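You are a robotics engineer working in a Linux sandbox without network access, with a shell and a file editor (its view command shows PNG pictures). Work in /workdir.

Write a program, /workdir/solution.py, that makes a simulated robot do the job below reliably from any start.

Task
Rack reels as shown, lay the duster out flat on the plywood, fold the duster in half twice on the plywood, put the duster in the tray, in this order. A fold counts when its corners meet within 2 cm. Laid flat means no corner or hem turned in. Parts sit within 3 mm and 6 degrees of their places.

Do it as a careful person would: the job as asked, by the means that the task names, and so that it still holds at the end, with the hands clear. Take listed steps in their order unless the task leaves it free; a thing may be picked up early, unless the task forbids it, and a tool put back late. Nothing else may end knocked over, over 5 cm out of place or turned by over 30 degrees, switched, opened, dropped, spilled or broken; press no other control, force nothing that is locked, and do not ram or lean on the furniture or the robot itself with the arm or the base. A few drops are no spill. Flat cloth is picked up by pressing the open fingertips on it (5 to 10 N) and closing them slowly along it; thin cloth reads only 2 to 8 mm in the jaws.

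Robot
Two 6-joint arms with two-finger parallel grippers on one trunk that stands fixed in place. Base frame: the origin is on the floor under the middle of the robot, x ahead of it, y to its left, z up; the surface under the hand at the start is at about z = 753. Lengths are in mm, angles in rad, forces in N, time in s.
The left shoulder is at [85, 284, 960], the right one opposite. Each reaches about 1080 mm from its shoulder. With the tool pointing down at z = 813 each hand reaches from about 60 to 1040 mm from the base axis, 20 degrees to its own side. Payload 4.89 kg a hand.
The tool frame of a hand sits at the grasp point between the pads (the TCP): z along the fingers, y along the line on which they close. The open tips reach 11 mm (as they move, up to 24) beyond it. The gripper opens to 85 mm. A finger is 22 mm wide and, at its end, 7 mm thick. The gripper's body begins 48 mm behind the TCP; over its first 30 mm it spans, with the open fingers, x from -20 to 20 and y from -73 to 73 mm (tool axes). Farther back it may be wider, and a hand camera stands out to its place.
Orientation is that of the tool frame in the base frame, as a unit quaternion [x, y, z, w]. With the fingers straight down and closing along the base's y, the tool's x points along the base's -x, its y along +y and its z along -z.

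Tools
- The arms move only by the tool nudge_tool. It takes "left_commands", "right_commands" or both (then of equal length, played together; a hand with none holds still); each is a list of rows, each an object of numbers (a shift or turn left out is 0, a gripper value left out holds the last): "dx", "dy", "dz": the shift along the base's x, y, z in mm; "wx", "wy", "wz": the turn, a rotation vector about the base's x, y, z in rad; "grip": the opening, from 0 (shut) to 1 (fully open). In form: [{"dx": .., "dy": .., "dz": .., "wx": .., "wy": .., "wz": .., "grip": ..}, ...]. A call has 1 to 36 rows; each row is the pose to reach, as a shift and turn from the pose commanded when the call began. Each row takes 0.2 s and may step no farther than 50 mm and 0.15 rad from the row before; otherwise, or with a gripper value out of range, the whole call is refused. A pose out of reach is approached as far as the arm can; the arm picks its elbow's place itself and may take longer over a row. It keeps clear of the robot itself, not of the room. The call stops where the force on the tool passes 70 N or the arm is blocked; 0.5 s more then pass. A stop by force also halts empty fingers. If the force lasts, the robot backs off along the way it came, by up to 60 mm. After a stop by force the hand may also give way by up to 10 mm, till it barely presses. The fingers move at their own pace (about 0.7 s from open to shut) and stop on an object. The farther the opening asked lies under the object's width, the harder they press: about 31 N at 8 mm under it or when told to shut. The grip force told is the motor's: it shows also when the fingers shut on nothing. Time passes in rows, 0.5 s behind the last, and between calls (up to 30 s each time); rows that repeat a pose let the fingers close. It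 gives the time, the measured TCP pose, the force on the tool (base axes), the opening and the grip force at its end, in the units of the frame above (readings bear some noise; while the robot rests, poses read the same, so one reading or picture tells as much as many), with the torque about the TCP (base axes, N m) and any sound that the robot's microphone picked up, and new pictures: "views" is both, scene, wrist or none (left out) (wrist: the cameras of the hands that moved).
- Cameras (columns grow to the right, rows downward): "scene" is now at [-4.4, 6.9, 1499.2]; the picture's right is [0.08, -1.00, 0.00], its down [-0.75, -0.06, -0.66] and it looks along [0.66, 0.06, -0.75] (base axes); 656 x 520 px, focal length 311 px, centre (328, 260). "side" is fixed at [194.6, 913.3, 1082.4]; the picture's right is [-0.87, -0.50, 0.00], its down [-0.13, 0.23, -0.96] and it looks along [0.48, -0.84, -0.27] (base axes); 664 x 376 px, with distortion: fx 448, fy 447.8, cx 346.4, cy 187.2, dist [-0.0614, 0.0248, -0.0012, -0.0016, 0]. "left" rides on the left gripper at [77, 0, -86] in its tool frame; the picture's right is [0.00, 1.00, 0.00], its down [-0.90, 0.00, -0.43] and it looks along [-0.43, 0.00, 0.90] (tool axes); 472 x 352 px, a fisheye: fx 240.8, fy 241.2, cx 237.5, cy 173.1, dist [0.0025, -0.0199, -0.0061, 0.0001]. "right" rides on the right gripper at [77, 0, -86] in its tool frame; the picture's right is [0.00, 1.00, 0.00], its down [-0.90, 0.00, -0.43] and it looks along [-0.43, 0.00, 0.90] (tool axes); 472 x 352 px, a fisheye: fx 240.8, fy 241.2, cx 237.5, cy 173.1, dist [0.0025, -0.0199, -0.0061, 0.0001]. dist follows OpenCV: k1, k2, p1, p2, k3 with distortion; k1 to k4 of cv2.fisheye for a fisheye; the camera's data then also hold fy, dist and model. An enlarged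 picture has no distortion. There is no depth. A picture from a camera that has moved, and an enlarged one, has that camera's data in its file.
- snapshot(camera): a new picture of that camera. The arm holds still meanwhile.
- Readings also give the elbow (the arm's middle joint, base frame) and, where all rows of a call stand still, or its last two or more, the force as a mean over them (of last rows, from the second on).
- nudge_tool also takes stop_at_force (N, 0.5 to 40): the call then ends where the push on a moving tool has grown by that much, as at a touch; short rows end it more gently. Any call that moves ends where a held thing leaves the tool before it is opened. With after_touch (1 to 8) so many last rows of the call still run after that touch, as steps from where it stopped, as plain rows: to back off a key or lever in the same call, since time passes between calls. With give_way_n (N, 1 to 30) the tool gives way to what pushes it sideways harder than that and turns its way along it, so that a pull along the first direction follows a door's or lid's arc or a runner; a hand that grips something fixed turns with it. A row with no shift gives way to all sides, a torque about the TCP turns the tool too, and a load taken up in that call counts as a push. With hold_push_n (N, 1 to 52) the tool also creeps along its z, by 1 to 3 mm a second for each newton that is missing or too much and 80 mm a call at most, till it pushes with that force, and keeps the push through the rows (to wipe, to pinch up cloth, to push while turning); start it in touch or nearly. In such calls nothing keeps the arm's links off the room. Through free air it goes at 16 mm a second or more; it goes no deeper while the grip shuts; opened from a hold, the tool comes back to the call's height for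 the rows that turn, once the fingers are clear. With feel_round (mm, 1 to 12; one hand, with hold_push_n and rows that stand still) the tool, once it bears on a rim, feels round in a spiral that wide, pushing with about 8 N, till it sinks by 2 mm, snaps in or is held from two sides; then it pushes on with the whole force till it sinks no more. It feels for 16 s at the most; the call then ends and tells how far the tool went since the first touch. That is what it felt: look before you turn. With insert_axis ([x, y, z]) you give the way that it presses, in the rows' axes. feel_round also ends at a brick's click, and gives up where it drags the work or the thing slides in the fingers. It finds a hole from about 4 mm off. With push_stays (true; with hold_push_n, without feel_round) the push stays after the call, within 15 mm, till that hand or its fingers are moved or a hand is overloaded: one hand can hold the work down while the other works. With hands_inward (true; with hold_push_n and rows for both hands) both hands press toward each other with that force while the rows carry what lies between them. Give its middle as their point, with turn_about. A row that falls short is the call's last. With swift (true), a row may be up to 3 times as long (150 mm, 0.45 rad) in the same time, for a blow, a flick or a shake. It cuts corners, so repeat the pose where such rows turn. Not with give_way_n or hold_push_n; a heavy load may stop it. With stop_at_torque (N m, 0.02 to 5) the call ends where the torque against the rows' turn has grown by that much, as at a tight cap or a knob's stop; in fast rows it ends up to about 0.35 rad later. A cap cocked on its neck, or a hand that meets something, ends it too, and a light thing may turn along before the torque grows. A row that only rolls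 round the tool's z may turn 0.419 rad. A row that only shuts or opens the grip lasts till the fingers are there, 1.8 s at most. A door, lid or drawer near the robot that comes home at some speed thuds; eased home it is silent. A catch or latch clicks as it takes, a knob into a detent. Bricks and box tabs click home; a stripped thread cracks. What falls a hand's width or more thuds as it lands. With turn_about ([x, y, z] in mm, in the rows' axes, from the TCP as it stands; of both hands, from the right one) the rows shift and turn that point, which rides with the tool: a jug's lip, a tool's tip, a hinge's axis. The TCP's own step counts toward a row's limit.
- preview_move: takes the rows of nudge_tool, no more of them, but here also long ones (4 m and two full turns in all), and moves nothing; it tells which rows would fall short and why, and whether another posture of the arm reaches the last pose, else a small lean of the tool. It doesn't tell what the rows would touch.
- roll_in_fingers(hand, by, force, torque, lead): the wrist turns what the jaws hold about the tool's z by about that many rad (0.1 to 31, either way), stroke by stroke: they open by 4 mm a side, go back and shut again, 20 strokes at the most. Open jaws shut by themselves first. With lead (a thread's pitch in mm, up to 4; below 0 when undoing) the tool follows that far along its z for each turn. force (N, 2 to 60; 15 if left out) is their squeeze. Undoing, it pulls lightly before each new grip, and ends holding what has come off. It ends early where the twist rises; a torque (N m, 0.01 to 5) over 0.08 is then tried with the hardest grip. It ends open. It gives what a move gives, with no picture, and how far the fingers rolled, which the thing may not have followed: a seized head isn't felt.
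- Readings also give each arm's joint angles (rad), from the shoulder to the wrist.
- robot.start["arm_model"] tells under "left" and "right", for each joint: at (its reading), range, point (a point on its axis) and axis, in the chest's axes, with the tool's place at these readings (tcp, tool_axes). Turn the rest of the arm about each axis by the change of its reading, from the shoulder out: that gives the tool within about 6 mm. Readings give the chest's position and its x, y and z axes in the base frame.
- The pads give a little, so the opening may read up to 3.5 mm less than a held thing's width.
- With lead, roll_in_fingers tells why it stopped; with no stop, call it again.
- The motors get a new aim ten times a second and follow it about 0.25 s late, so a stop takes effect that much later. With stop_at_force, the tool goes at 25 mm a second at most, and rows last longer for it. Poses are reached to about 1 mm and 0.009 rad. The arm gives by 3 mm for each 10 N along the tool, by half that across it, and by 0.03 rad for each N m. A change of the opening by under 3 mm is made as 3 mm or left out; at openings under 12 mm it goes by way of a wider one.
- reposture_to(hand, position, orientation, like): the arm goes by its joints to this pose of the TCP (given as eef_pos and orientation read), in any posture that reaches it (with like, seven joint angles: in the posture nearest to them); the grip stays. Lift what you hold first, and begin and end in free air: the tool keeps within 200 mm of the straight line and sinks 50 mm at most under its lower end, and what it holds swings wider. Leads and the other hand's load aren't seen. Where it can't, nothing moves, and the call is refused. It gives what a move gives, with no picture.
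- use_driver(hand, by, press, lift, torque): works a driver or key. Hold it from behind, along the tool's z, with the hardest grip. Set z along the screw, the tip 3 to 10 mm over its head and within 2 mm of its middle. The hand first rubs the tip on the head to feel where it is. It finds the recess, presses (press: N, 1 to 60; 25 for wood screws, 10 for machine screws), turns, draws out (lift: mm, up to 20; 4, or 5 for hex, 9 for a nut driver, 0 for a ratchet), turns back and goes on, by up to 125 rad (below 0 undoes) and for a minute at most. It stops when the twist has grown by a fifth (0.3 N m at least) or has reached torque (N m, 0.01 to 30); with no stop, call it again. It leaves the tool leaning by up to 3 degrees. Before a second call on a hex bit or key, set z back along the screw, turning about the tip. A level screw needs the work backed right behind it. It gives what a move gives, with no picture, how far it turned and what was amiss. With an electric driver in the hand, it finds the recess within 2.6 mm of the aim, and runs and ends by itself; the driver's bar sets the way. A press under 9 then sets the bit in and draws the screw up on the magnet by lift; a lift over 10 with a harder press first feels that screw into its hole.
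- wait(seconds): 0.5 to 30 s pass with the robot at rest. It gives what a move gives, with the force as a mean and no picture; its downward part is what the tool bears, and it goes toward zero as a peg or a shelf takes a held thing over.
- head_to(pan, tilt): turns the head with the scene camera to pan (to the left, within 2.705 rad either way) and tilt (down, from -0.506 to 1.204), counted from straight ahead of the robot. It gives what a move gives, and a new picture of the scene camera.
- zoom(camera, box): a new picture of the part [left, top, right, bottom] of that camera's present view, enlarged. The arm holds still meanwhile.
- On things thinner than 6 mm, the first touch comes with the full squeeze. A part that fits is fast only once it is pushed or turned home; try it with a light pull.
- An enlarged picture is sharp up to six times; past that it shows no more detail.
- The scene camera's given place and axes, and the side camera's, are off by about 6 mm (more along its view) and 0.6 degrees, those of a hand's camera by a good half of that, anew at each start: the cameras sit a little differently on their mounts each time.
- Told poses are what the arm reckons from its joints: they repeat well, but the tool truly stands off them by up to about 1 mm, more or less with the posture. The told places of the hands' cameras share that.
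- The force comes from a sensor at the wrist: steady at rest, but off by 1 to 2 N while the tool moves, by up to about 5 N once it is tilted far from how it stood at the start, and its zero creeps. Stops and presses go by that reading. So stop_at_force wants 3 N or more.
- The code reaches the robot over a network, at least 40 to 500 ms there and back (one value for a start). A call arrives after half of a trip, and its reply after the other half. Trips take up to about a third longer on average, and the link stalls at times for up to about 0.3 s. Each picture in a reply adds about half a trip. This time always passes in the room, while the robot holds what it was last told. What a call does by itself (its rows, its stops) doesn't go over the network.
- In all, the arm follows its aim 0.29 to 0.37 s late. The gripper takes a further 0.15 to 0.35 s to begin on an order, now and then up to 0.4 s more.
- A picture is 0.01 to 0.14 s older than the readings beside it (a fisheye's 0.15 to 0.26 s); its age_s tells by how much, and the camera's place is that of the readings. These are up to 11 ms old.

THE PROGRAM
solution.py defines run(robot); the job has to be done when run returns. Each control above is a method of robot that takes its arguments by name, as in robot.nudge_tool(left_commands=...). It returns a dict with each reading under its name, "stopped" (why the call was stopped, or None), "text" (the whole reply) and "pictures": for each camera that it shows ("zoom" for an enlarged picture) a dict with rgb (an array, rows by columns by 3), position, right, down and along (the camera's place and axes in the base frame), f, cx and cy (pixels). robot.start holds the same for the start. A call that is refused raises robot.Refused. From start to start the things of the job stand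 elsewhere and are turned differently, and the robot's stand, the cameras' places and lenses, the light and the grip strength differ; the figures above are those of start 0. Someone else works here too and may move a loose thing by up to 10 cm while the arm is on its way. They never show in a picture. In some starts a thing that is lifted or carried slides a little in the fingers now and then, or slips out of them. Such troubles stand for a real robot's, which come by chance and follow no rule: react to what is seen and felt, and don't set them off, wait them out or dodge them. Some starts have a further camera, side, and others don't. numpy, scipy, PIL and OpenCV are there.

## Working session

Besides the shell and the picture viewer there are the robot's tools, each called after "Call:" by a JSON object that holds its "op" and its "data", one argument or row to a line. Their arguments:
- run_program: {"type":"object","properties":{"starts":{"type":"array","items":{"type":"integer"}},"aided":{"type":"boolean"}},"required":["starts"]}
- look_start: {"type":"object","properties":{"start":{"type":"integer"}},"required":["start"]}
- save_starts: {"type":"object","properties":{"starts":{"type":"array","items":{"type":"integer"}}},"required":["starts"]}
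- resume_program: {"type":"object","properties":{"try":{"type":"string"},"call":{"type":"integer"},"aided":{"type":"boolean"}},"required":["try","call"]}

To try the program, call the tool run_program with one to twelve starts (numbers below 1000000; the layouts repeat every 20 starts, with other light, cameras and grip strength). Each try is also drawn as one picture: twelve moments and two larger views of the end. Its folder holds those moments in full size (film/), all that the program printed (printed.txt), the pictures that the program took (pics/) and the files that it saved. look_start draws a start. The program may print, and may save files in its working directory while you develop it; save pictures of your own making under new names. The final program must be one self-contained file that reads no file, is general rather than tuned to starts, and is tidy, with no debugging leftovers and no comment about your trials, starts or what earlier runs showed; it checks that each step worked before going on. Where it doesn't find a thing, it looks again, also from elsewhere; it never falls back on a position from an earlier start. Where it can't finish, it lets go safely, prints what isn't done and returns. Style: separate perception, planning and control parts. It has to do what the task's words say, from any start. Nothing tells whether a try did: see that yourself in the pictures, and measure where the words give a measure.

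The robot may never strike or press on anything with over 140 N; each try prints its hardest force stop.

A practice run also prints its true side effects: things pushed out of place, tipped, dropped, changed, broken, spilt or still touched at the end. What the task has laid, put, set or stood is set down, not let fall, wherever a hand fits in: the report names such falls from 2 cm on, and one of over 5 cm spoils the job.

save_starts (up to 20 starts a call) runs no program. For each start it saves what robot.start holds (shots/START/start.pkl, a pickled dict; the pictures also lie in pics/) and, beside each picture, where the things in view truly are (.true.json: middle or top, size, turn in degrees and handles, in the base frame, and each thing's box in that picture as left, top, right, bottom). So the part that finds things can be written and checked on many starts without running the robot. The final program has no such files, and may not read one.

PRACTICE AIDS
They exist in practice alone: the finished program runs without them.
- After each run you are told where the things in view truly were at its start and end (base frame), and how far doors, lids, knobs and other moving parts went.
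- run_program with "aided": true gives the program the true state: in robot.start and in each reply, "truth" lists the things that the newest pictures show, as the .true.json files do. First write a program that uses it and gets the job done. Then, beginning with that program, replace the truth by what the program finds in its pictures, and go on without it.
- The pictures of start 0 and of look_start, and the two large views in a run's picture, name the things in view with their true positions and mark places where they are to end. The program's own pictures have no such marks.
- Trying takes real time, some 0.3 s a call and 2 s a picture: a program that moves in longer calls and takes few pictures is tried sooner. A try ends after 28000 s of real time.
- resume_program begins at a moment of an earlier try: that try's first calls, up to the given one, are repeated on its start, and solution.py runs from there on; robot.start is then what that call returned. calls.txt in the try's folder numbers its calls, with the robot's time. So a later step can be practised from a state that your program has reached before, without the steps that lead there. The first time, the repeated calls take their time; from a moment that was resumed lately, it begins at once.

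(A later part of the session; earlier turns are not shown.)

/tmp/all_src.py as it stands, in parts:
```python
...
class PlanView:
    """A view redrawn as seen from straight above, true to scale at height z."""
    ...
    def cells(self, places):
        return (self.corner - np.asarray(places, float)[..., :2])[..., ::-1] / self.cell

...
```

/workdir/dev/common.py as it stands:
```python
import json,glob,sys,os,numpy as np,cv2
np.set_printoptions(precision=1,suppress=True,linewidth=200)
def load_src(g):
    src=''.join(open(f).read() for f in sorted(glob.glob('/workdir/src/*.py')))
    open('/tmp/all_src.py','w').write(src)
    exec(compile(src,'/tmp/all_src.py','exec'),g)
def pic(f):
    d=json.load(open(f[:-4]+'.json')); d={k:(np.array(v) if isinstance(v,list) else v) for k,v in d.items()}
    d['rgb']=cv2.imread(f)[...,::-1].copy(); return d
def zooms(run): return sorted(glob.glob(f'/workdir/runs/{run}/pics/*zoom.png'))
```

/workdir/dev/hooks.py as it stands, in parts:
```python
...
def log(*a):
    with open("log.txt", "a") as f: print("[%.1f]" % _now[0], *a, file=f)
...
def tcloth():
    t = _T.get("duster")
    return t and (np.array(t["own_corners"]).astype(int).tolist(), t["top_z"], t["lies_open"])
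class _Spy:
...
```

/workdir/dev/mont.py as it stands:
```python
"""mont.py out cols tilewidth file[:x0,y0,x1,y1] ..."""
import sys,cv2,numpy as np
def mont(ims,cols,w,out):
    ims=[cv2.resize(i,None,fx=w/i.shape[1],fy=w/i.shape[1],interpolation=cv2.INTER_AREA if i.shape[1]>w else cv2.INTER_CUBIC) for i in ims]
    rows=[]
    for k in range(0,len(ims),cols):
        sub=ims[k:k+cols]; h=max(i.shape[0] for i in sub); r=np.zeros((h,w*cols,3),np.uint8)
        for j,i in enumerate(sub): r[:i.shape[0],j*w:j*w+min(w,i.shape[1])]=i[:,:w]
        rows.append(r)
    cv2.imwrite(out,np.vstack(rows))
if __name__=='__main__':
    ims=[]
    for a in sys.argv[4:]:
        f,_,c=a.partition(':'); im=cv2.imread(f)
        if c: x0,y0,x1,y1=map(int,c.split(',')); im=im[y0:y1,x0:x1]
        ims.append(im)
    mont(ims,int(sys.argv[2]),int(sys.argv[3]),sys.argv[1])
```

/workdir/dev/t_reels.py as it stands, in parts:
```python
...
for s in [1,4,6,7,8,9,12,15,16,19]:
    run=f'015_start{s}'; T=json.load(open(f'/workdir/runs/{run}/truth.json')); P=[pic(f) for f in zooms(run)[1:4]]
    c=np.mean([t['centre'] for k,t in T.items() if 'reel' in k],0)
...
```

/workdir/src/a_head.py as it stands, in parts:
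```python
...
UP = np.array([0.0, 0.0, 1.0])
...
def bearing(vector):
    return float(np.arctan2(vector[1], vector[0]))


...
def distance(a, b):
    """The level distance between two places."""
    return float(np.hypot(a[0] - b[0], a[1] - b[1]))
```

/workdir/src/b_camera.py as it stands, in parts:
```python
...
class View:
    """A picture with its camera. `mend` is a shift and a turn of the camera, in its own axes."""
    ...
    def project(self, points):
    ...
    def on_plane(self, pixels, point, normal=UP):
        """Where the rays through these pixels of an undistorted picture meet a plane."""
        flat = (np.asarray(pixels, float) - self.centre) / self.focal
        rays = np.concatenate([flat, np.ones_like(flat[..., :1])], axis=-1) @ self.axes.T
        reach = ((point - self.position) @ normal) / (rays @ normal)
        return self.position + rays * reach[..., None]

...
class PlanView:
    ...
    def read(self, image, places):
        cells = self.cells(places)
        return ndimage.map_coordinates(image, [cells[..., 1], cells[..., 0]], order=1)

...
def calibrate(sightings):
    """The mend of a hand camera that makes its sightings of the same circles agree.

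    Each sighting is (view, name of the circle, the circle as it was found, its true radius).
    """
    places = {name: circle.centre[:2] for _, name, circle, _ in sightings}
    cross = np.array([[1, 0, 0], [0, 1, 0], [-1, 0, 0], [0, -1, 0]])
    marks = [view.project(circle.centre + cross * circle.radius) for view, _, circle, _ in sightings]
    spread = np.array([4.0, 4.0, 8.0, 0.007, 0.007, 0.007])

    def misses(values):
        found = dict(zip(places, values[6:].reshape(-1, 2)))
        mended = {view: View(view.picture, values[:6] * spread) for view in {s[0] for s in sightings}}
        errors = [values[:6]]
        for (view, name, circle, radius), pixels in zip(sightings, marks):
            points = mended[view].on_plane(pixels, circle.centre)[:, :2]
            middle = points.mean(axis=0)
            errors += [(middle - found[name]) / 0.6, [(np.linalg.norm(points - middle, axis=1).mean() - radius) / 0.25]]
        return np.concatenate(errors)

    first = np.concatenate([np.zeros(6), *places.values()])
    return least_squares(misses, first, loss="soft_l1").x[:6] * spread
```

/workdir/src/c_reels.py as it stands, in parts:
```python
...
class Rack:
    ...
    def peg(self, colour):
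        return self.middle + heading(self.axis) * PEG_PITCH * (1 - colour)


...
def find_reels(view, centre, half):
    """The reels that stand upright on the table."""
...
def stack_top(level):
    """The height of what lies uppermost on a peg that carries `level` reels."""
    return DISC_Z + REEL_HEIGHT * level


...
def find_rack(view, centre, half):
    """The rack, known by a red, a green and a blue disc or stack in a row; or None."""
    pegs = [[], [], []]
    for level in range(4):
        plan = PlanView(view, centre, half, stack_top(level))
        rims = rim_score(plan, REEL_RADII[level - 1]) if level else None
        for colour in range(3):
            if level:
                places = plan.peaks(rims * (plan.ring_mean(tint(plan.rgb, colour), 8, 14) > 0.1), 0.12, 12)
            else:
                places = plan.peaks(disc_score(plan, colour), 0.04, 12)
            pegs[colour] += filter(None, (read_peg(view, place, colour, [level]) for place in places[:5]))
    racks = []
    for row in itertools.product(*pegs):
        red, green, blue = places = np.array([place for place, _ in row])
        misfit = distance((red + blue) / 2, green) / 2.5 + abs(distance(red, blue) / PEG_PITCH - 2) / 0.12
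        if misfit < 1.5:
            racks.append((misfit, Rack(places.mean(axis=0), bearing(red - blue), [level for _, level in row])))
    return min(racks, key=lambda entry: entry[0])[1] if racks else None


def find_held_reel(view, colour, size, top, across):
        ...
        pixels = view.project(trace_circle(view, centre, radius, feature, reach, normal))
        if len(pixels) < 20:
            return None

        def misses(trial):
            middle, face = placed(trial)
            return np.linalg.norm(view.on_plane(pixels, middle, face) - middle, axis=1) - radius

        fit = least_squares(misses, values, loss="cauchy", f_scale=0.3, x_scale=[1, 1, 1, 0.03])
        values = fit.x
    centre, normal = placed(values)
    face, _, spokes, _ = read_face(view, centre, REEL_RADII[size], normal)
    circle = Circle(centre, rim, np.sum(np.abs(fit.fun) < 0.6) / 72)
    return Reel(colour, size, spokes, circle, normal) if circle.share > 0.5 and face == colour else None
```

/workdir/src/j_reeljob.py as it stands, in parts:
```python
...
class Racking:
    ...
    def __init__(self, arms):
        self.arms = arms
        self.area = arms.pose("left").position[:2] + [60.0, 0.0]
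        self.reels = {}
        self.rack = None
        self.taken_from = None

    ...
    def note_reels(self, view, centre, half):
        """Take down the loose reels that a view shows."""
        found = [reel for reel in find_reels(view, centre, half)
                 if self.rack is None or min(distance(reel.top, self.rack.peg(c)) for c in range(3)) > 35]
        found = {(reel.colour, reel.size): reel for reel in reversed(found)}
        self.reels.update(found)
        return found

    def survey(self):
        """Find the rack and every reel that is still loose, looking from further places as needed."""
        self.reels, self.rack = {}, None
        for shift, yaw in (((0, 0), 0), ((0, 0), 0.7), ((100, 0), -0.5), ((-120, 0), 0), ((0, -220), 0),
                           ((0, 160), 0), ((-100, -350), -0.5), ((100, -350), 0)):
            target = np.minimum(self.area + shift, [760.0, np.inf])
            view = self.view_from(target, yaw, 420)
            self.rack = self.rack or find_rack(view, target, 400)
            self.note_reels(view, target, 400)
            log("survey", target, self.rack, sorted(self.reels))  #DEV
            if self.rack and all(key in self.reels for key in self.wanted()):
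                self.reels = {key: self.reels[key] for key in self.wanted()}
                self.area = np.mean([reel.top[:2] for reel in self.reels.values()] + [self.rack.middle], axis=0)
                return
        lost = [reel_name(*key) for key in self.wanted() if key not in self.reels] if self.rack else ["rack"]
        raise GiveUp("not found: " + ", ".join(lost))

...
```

```bash
cd /workdir && python3 - <<'EOF'
s=open('src/a_head.py').read()
s+='''def refine(misses, first, steps, tolerance, loss="cauchy"):
    """The values near `first` that make the misses least, and the misses left; `steps` are usual changes."""
    first, steps = np.asarray(first, float), np.asarray(steps, float)
    fit = least_squares(lambda change: misses(first + change * steps), np.zeros(len(first)), loss=loss,
                        f_scale=tolerance, max_nfev=60)
    return first + fit.x * steps, fit.fun


'''
open('src/a_head.py','w').write(s)
s=open('src/c_reels.py').read()
s=s.replace('''        fit = least_squares(misses, values, loss="cauchy", f_scale=0.3, x_scale=[1, 1, 1, 0.03])
        values = fit.x
''','''        values, left = refine(misses, values, [1, 1, 1, 0.03], 0.3)
''').replace("np.sum(np.abs(fit.fun) < 0.6)","np.sum(np.abs(left) < 0.6)")
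s=s.replace('''    return min(racks, key=lambda entry: entry[0])[1] if racks else None
''','''    if not racks:
        return None
    rack = min(racks, key=lambda entry: entry[0])[1]
    rack.levels = [max(level for place, level in pegs[c] if distance(place, rack.peg(c)) < 8) for c in range(3)]
    return rack


def on_rack(view, reel, rack):
    """Whether what looks like a reel on the table is the top of one of the stacks."""
    pixel = view.project(reel.top)
    return any(distance(view.on_plane(pixel, UP * stack_top(level)), rack.peg(reel.colour)) < 12
               for level in (1, 2, 3))
''').replace("Rack(places.mean(axis=0), bearing(red - blue), [level for _, level in row])","Rack(places.mean(axis=0), bearing(red - blue), [])")
open('src/c_reels.py','w').write(s)
s=open('src/b_camera.py').read()
a=s.index('    spread = np.array([4.0')
s=s[:a]+'''    spread = np.array([4.0, 4.0, 8.0, 0.007, 0.007, 0.007])

    def misses(values):
        found = dict(zip(places, values[6:].reshape(-1, 2)))
        mended = {view: View(view.picture, values[:6] * spread) for view in {s[0] for s in sightings}}
        errors = [values[:6]]
        for (view, name, circle, radius), pixels in zip(sightings, marks):
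            points = mended[view].on_plane(pixels, circle.centre)[:, :2]
            middle = points.mean(axis=0)
            size = np.linalg.norm(points - middle, axis=1).mean()
            errors += [(middle - found[name]) / 0.6, [(size - radius) / 0.25]]
        return np.concatenate(errors)

    first = np.concatenate([np.zeros(6), *places.values()])
    return refine(misses, first, np.ones(len(first)), 1.0, "soft_l1")[0][:6] * spread


'''
open('src/b_camera.py','w').write(s)
s=open('src/j_reeljob.py').read()
s=s.replace('''        found = [reel for reel in find_reels(view, centre, half)
                 if self.rack is None or min(distance(reel.top, self.rack.peg(c)) for c in range(3)) > 35]
        found = {(reel.colour, reel.size): reel for reel in reversed(found)}
''','''        found = {(reel.colour, reel.size): reel for reel in reversed(find_reels(view, centre, half))
                 if not (self.rack and on_rack(view, reel, self.rack))}
''')
s=s.replace('''            self.rack = self.rack or find_rack(view, target, 400)
''','''            rack = find_rack(view, target, 400)
            if rack and self.rack:
                self.rack.levels = list(map(max, rack.levels, self.rack.levels))
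            self.rack = self.rack or rack
''')
open('src/j_reeljob.py','w').write(s)
EOF
cat > dev/t1.py <<'EOF'
from common import *
load_src(globals())
for s in (1,4,6,7,13,19):
    run=f'016_start{s}'; L=open(f'/workdir/runs/{run}/log.txt').read()
    m=[float(x) for x in L.split('mend')[1].split('Rack')[0].replace('[',' ').replace(']',' ').split()[:6]]; m=np.r_[m[:3],np.radians(m[3:])/10]
    out=[]
    for f in zooms(run)[-8:]:
        p=pic(f)
        if p['position'][2]<1100: continue
        v=View(p,m); c=v.on_plane([236,236],UP*750); rk=find_rack(v,c,400); 
        out.append((rk and rk.levels,[(r.colour,r.size) for r in find_reels(v,c,400) if not(rk and on_rack(v,r,rk))]))
    print(s,out)
EOF
cd dev; python3 t1.py; cd ..; python3 dev/mont.py dev/o.png 3 600 runs/016_start6/pics/051_zoom.png $(ls runs/016_start6/pics/*zoom.png | tail -7 | head -1)  $(ls runs/016_start7/pics/*zoom.png | tail -8 | head -1)
```

```text
1 [([3, 3, 3], [])]
4 [([2, 2, 2], [(2, 2), (1, 2), (0, 2)]), ([2, 2, 2], [(0, 2), (2, 2), (1, 2)]), ([2, 2, 2], [(0, 2), (2, 2), (1, 2)]), (None, [(2, 2), (0, 2), (1, 2), (2, 1)]), ([2, 2, 2], [(1, 2)]), ([2, 2, 2], [(0, 2), (2, 2), (1, 2)]), (None, [(1, 2), (2, 1), (2, 0)]), (None, [(1, 2), (1, 1), (2, 1)])]
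6 [(None, [(2, 1)]), ([3, 3, 3], []), ([3, 3, 3], []), ([3, 3, 3], []), ([0, 3, 3], []), ([3, 3, 3], []), ([3, 3, 3], []), (None, [(2, 1)])]
7 [([3, 3, 3], []), ([3, 3, 3], []), ([3, 3, 3], []), ([0, 3, 0], []), ([3, 3, 3], []), ([3, 3, 3], []), (None, [(0, 1), (0, 0)]), (None, [(0, 1), (0, 0)])]
13 [([3, 3, 3], []), ([3, 3, 3], []), ([3, 3, 3], []), ([3, 3, 0], []), ([3, 3, 3], []), ([3, 3, 3], []), (None, [(2, 2)]), (None, [(2, 1)])]
19 [([2, 2, 0], [(0, 2), (1, 2)]), ([2, 2, 3], [(0, 2), (1, 2)]), ([2, 2, 3], [(1, 2), (0, 2)]), ([2, 2, 3], [(1, 2)]), (None, [(1, 2), (0, 2), (1, 1), (0, 1)]), ([0, 2, 3], [(0, 2), (1, 2)]), (None, [(1, 2)]), (None, [(1, 2), (1, 1), (2, 1)])]
```

View /workdir/dev/o.png

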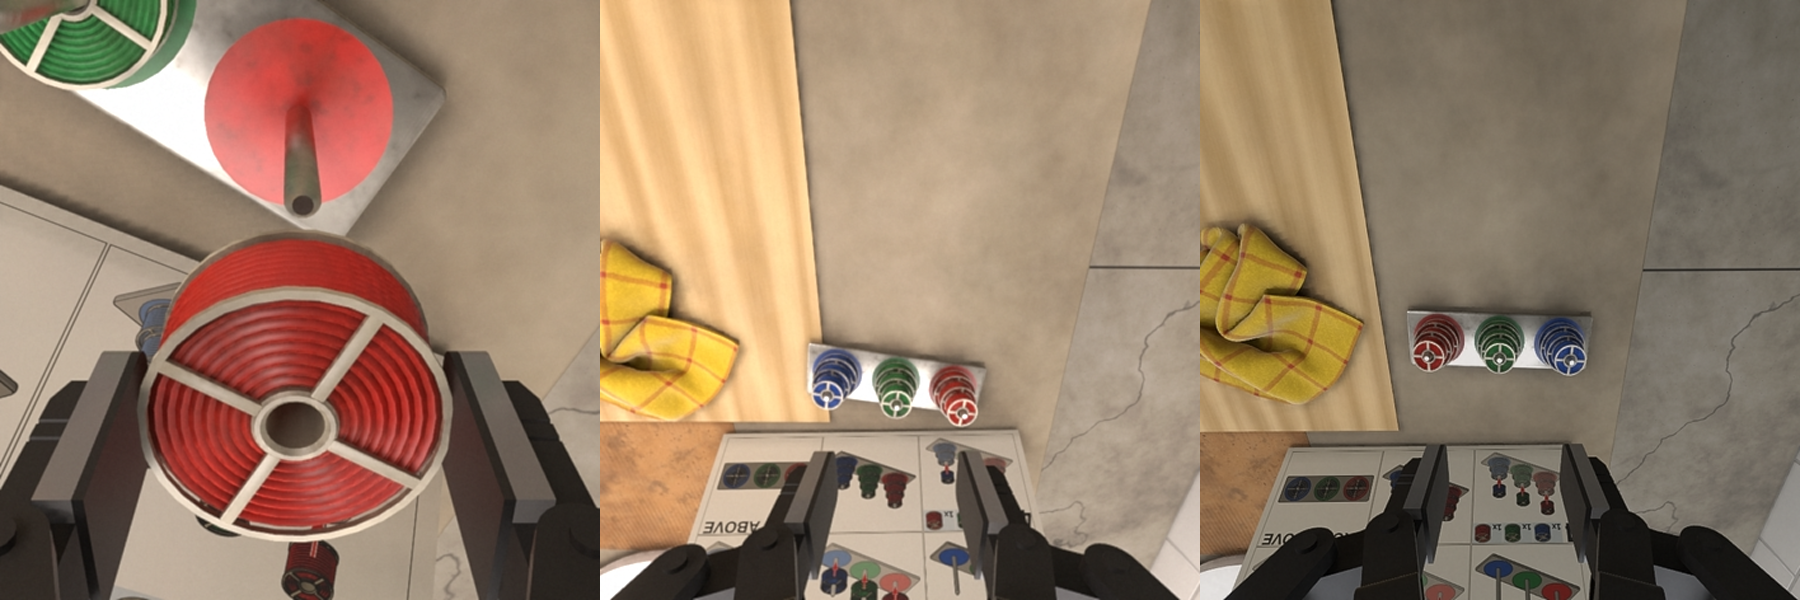

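```bash
cd /workdir/dev && cat > t2.py <<'EOF'
from common import *
from mont import mont
load_src(globals())
ims=[]
for s in [1,4,6,7,8,9,12,15,16,19]:
    run=f'015_start{s}'; T=json.load(open(f'/workdir/runs/{run}/truth.json')); p=pic(zooms(run)[5]); v=View(p)
    pv=PlanView(v,T['duster']['centre'],190,757,0.8); im=pv.rgb.astype(np.uint8)[...,::-1].copy()
    for i,q in enumerate(pv.cells(np.array(T['duster']['own_corners']))): cv2.putText(im,str(i),tuple(int(x) for x in q+[6,-6]),0,.6,(255,0,255),2); cv2.circle(im,tuple(int(x) for x in q),3,(255,0,255),-1)
    ims.append(im)
mont(ims,4,476,'o.png')
EOF
python3 t2.py
```

```text
(no output)
```

View /workdir/dev/o.png

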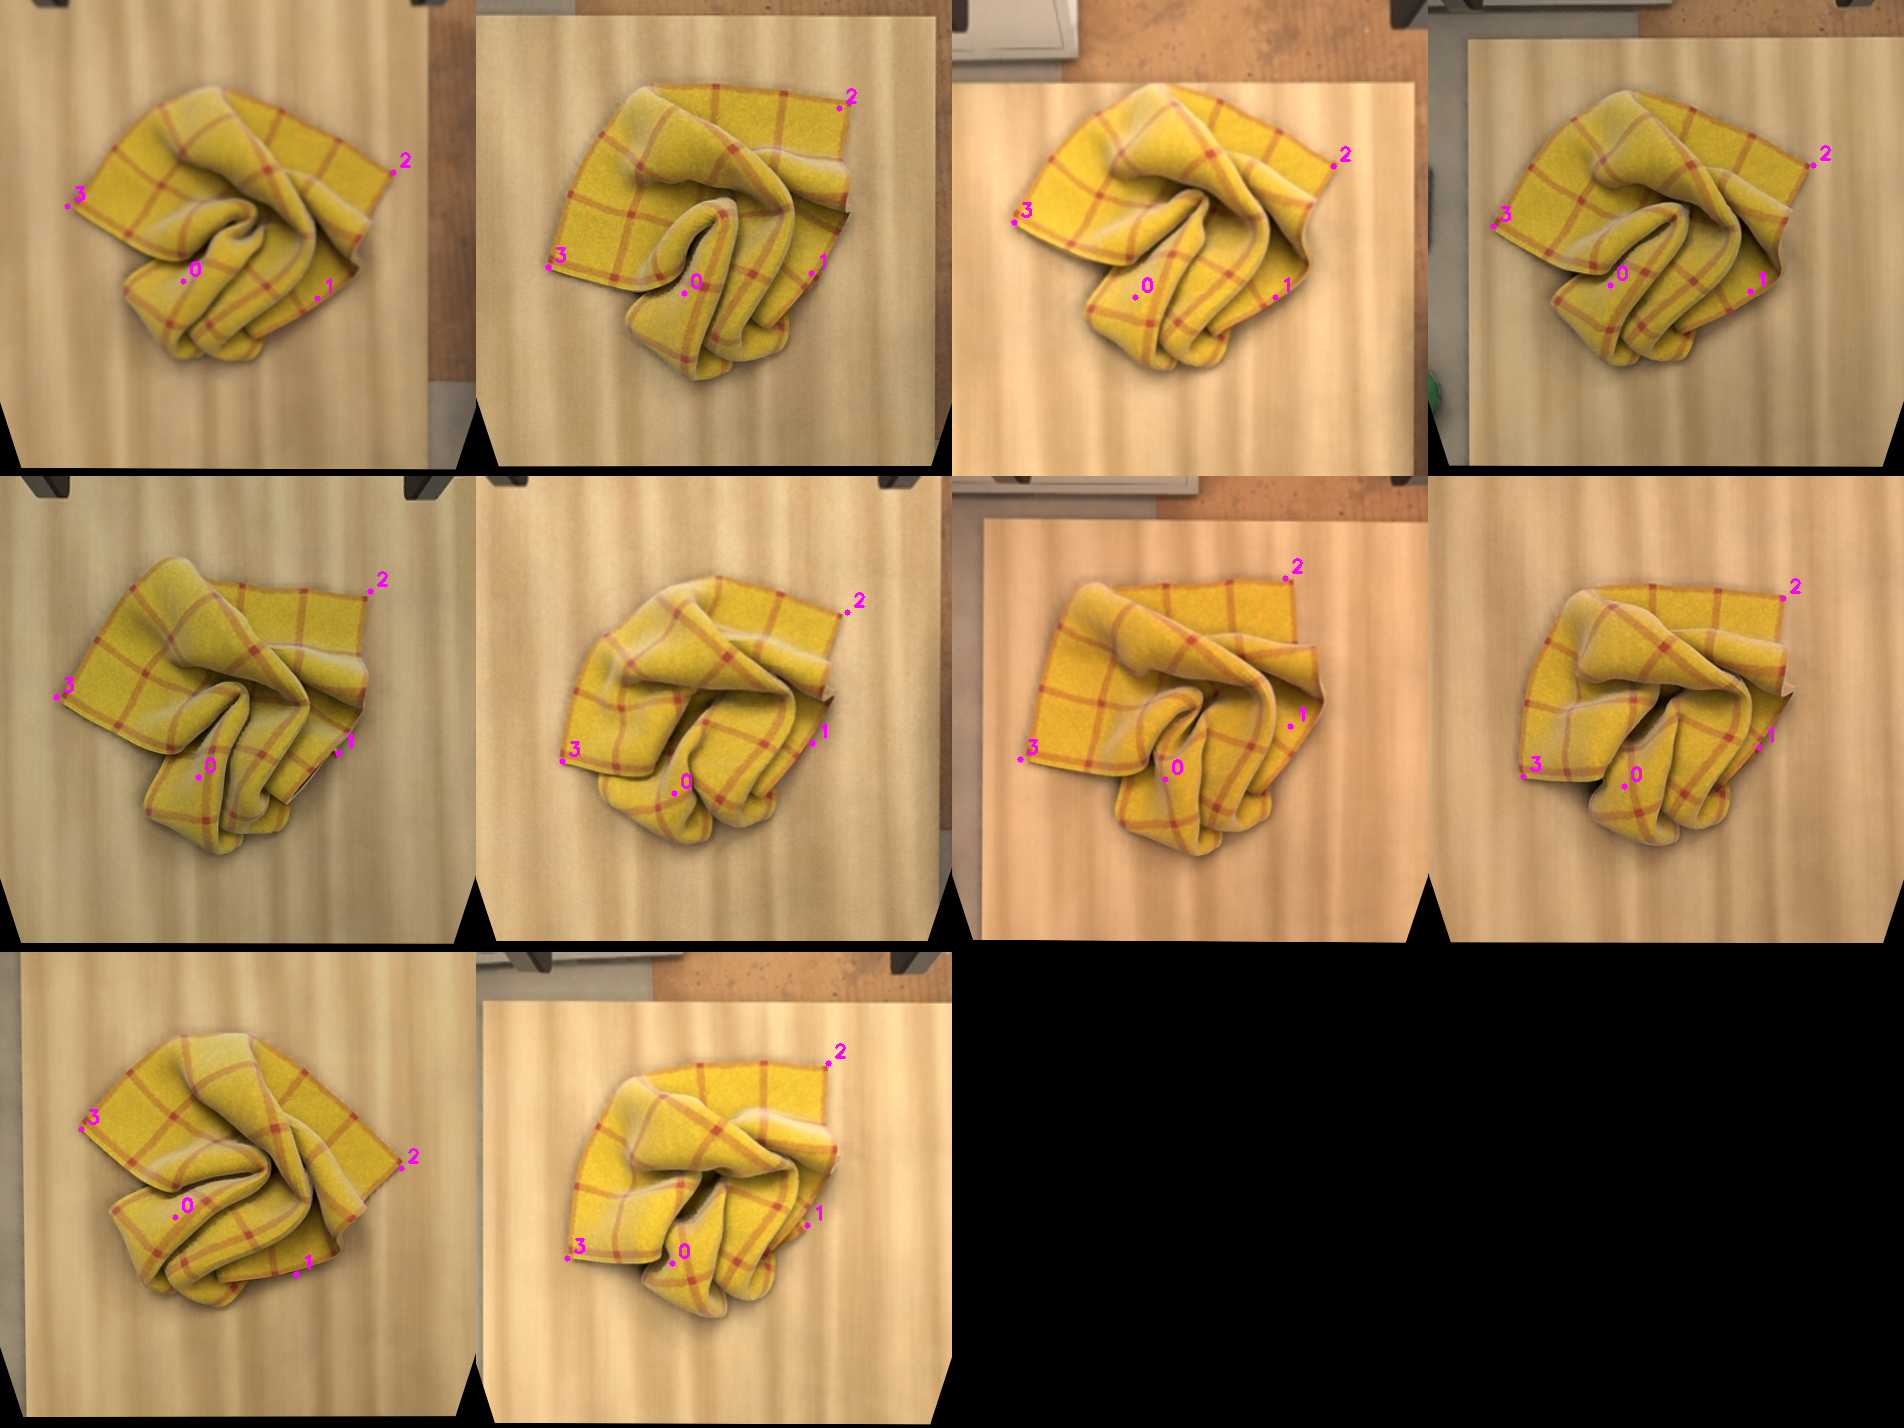

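```bash
cd /workdir/dev && for f in e1 e2 e4 e5 e7; do echo "#### $f"; cat $f.py; done; cat ../runs/003_start0/printed.txt | cut -c1-220 | head -30
```

```text
#### e1
def run(robot):
    b=Bot(robot); C=b.cloth(); ply=np.array(b.truth['plywood_top']['top'])
    cR,cL=C[2],C[3]
    inR=unit([-1,1,0]); inL=unit([0.62,-0.78,0])
    pR=cR+inR*32; pL=cL+inL*32
    b.move(left=[(P(pL,900),down(0.67),50),(P(pL,795),None,None)], right=[(P(pR,900),down(0.78),50),(P(pR,795),None,None)]); b.say('above')
    b.shot('left'); b.shot('right')
    b.pinch('left'); b.pinch('right')
    b.shot('left'); b.shot('right'); b.shot('side',pL,150); 
    b.move(left=[(P(pL,850),None,None)], right=[(P(pR,850),None,None)],step=15); b.say('lift')
    b.shot('side',P(ply,830),250); b.shot('scene',P(ply,830),300); b.cloth()
    b.move(left=[(P(ply+[0,120,0],1100),down(0),None)], right=[(P(ply+[0,-120,0],1100),down(0),None)],step=25); b.say('hang')
    b.shot('side',P(ply,950),400); b.shot('scene',P(ply,950),300); b.cloth(); b.shot('left'); b.shot('right')
#### e2
def run(robot):
    b=Bot(robot); ply=np.array([655,40,753.]); 
    def both(x,z,R=None,g=None,w=120): return dict(left=[(np.array([ply[0]+x,ply[1]+w,z]),R,g)], right=[(np.array([ply[0]+x,ply[1]-w,z]),R,g)])
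    def path(pts,**k):
        L=[];Rr=[]
        for p in pts:
            d=both(*p); L+=d['left']; Rr+=d['right']
        return b.move(left=L,right=Rr,**k)
    path([(-150,1080)],step=25,hold=3); b.say('near')
    path([(-140,1045),(-110,1000),(0,890),(100,815),(125,800)],step=20); b.say('laid')
    b.shot('side',P(ply,780),250); b.shot('scene',P(ply,780),300); b.cloth()
    path([(128,783)],step=10); b.say('down')
    b.shot('side',P(ply,780),250); b.cloth()
    path([(128,783,None,40)],hold=3); b.say('open')
    path([(128,830),(128,1000)],step=25); b.say('up')
    b.shot('side',P(ply,780),250); b.shot('scene',P(ply,780),300); b.cloth()
#### e4
def run(robot):
    b=Bot(robot); ply=np.array([655,40,753.]); C=b.cloth()
    nL,nR,fR,fL=C; n=np.array([-1,0,0.]); a=30
    edge_grasp(b,dict(left=(fL+[0,-20,0],n,-1),right=(fR+[0,20,0],n,1)),a=a)
    b.shot('side',fL,80); nL,nR,fR,fL=b.cloth()
    L=arc(tip(b,'left',n),P(nL+[a,-24,0],766),n,-1,0,-0.6,100); R=arc(tip(b,'right',n),P(nR+[a,24,0],766),n,1,0,-0.6,100)
    b.move(left=L,right=R,step=25); b.say('over'); b.shot('side',P(ply,800),250); b.cloth()
    b.move(left=[(None,None,25)],right=[(None,None,25)],hold=1); b.say('open')
    up=np.array([-40,0,35.])
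    b.move(left=[(L[-1][0]+up,None,None),(L[-1][0]+[0,200,250],down(0),85)],right=[(R[-1][0]+up,None,None),(R[-1][0]+[0,0,200],down(0),85)],step=30); b.say('up')
    b.shot('side',P(ply,780),250); b.shot('scene',P(ply,780),300); nL,nR,fR,fL=b.cloth('FOLD1')
    n=np.array([0,-1,0.]); a=35
    e=(nL+fL)/2+[72,0,0]
    edge_grasp(b,dict(right=(e,n,-1)),a=a,lean=0.2,lean1=0.3,h=7,gend=9,shot=lambda t:b.shot('scene',e,100,t))
    b.shot('scene',e,100); b.shot('side',e,120); b.cloth()
    R=arc(tip(b,'right',n),P((nR+fR)/2+[72,a,0],778),n,-1,0.3,-0.6,100,g=9)
    b.move(right=R[:4],step=25); b.say('top'); b.shot('side',P(ply,800),250); b.cloth()
    b.move(right=R[4:],step=25); b.say('over'); b.shot('scene',P(ply,800),250); b.cloth()
    b.move(right=[(None,None,30)],hold=1); b.say('open')
    b.move(right=[(R[-1][0]+[0,-45,35],None,None),(R[-1][0]+[0,-150,200],down(0),85)],step=30); b.say('up')
    b.shot('side',P(ply,780),250); b.shot('scene',P(ply,780),250); b.cloth('FOLD2')
#### e5
def fold2(robot,back=5,dx=72,lean_end=-0.6,zend=776,**kw):
    b=Bot(robot); ply=np.array([655,40,753.]); 
    nL,nR,fR,fL=np.array([[501.0, 207.0, 756.0], [506.0, -108.0, 758.0], [508.0, -107.0, 767.0], [505.0, 205.0, 765.0]])
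    n=np.array([0,-1,0.]); a=kw['a']
    e=(nL+fL)/2+[dx,0,0]
    l=grasp2(b,'right',e,n,-1,**kw)
    b.shot('side',e,100); corners(b,'held')
    R=arc(tip(b,'right',n),P((nR+fR)/2+[dx,a+back,0],zend),n,-1,l,lean_end,100,g=7)
    b.move(right=R[:4],step=30); b.shot('side',P(e+[0,-150,0],850),150)
    b.move(right=R[4:],step=30); b.shot('scene',P(nR+[70,50,0],780),130); corners(b,'over')
    b.move(right=[(None,None,30)],hold=0)
    b.move(right=[(R[-1][0]+[0,-45,35],None,None),(R[-1][0]+[0,-120,100],None,None)],step=30)
    b.shot('scene',P(nR+[70,70,0],770),130); C=corners(b,'FOLD2'); print((C-C[1]).astype(int).tolist())
#### e7
def pcarry(robot,e,yaw,g0=80,push=10,gend=26,lift=110,rel=80):
    b=Bot(robot); tray=np.array([578,-302,754.]); mid=np.array([583,-27,754.])
    R=down(yaw); T=lambda g,h: P(e,753+h+ext(g))
    b.move(right=[(T(g0,90),R,g0),(T(g0,24),R,g0)])
    b.note(b.robot.nudge_tool(right_commands=[dict()]*6,hold_push_n=push,views='none')); b.say('press')
    h=b.pose('right')[0][2]-753-ext(g0); N=int((g0-gend)/3.5)
    poses=[(T(g,h),R,g) for g in np.linspace(g0,gend,N+1)[1:]]; poses+=[(T(gend,h),R,0)]*2
    b.note(b.robot.nudge_tool(right_commands=rows_to(b,'right',poses),hold_push_n=push,views='none')); b.say('closed')
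    b.shot('scene',P(e,770),130); corners(b,'held'); p=b.pose('right')[0]
    b.move(right=[(p+Z*lift,None,None)],step=20); b.shot('scene',P(mid,820),150); b.shot('side',P(mid,820),150); corners(b,'hang'); b.say('up')
    q=p+tray-mid
    b.move(right=[(q+Z*lift,None,None)],step=30); b.move(right=[(q+Z*3,None,None)],step=15);  b.shot('scene',P(tray,780),150); corners(b,'down'); b.say('down')
    g=b.gap('right'); poses=[(q+Z*(3+ext(x)-ext(g)),R,x) for x in np.arange(g+5,rel+1,5)]
    b.note(b.robot.nudge_tool(right_commands=rows_to(b,'right',poses),views='none'));  b.shot('scene',P(tray,780),150)
    b.move(right=[(q+Z*60,None,None),(q+[150,-50,180],None,None)],step=30)
    b.shot('scene',P(tray,770),150); C=corners(b,'END'); print((C-C[1]).astype(int).tolist())
def two(robot,a=36):
    b=Bot(robot); tray=np.array([578,-302,754.]); mid=np.array([583,-27,754.])
    lf=lambda g:min(0.6,max(0.35,np.arcsin(min(1,15/g))))
    nr,nl=np.array([0,1,0.]),np.array([0,-1,0.])
    b.move(right=[(b.pose('right')[0]+Z*20,down(0),None)])
    grasp2(b,'right',P([570,-108],754),nr,1,a=a,c=12,h=14,gend=14,leanf=lf)
    b.move(left=[(np.array([580,130,900.]),down(0,[-0.35,0,0]),None)])
    grasp2(b,'left',P([583,52],754),nl,-1,a=a,c=8,h=14,gend=14,leanf=lf)
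    b.shot('scene',mid,150); corners(b,'held')
    pl,pr=b.pose('left')[0],b.pose('right')[0]; d=tray-mid
    M=lambda *vs,**k: b.move(left=[(pl+v,None,None) for v in vs],right=[(pr+v,None,None) for v in vs],**k)
    M(Z*70,step=20); b.shot('scene',P(mid,820),150); b.shot('side',P(mid,820),150); corners(b,'hang'); b.say('up')
    M(d+Z*70,step=30); M(d+Z*1,step=15); b.shot('scene',P(tray,780),150); corners(b,'down'); b.say('down')
    kw={}
    for h,n,side in(('left',nl,-1),('right',nr,1)):
        I=tip(b,h,n); g=b.gap(h); kw[h+'_commands']=rows_to(b,h,[edge_pose(I,n,lf(x),x,side)+(x,) for x in np.linspace(g,42,8)[1:]])
    b.note(b.robot.nudge_tool(**kw,views='none')); b.say('open'); b.shot('scene',P(tray,780),150); corners(b,'open')
    pl,pr=b.pose('left')[0],b.pose('right')[0]
    b.move(left=[(pl+[0,25,60],None,None),(pl+[0,200,150],None,None)],right=[(pr+[0,-25,60],None,None),(pr+[100,-60,180],None,None)],step=30)
    b.shot('scene',P(tray,770),150); C=corners(b,'END'); print((C-C[1]).astype(int).tolist())
 cloth {'centre': [712.0, 77.0, 771.0], 'top_z': 807.0, 'own_corners': [[668.0, 107.0, 756.0], [689.0, 0.0, 756.0], [818.0, -20.0, 758.0], [689.0, 206.0, 757.0]], 'lies_open': 0.36}
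[2.9] above: stop=None | l [709.4 180.3 795.5] F[-0.2  0.3  0.7] gap 50.3 gf 0.1 | r [795.    2.4 795.5] F[ 0.7 -0.7  0.5] gap 50.3 gf 0.0
[5.0] touch: stop=stopped in row 7 (left hand): the force on the tool changed by as much as was asked; the commanded pose now lies on the row's line, as far along as the tool got | l [709.4 180.4 778.2] F[-1.1 -0.2  2.1]
[10.9] pinch: stop=None | l [709.6 180.4 780.3] F[-1.8  0.3  8.5] gap 4.8 gf 31.6 | r [794.7   2.5 794.8] F[ 0.2 -0.5  0. ] gap 50.3 gf 0.1

[12.8] touch: stop=stopped in row 7 (right hand): the force on the tool changed by as much as was asked; the commanded pose now lies on the row's line, as far along as the tool got | l [709.7 180.5 781. ] F[-0.3  0.6  1.
[21.7] pinch: stop=None | l [709.6 180.5 781.1] F[-0.6  0.4  1.3] gap 4.8 gf 31.0 | r [795.4   2.8 779.9] F[-0.4  0.9  7. ] gap 6.3 gf 5.1

[23.7] lift: stop=None | l [709.5 180.5 848.7] F[-0.5  0.7 -0.5] gap 4.8 gf 30.9 | r [794.8   2.4 846.2] F[ 0.6  0.2 -0.1] gap 5.9 gf 4.4
 cloth {'centre': [710.0, 79.0, 781.0], 'top_z': 840.0, 'own_corners': [[668.0, 107.0, 756.0], [689.0, 0.0, 756.0], [799.0, -1.0, 819.0], [704.0, 185.0, 816.0]], 'lies_open': 0.36}
[27.2] hang: stop=None | l [ 654.2  159.3 1100.5] F[-0.9 -4.4 -1.1] gap 4.8 gf 31.0 | r [ 654.2  -79.1 1100.2] F[ 1.   4.1 -0.5] gap 6.3 gf 5.4
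 cloth {'centre': [641.0, 47.0, 954.0], 'top_z': 1092.0, 'own_corners': [[607.0, 201.0, 822.0], [610.0, -96.0, 800.0], [654.0, -82.0, 1071.0], [653.0, 165.0, 1068.0]], 'lies_open': 0.18}
```

```bash
cd /workdir && ls runs/004_start0 runs/006_start0 runs/008_start0 runs/013_start0; python3 dev/mont.py dev/o.png 1 1900 runs/004_start0/sheet.png runs/008_start0/sheet.png
```

```text
runs/004_start0:
calls.txt
film
film.png
pics
printed.txt
sheet.png
solution.py

runs/006_start0:
calls.txt
film
film.png
pics
printed.txt
sheet.png
solution.py

runs/008_start0:
calls.txt
film
film.png
pics
printed.txt
sheet.png
solution.py

runs/013_start0:
calls.txt
film
film.png
pics
printed.txt
sheet.png
solution.py
```

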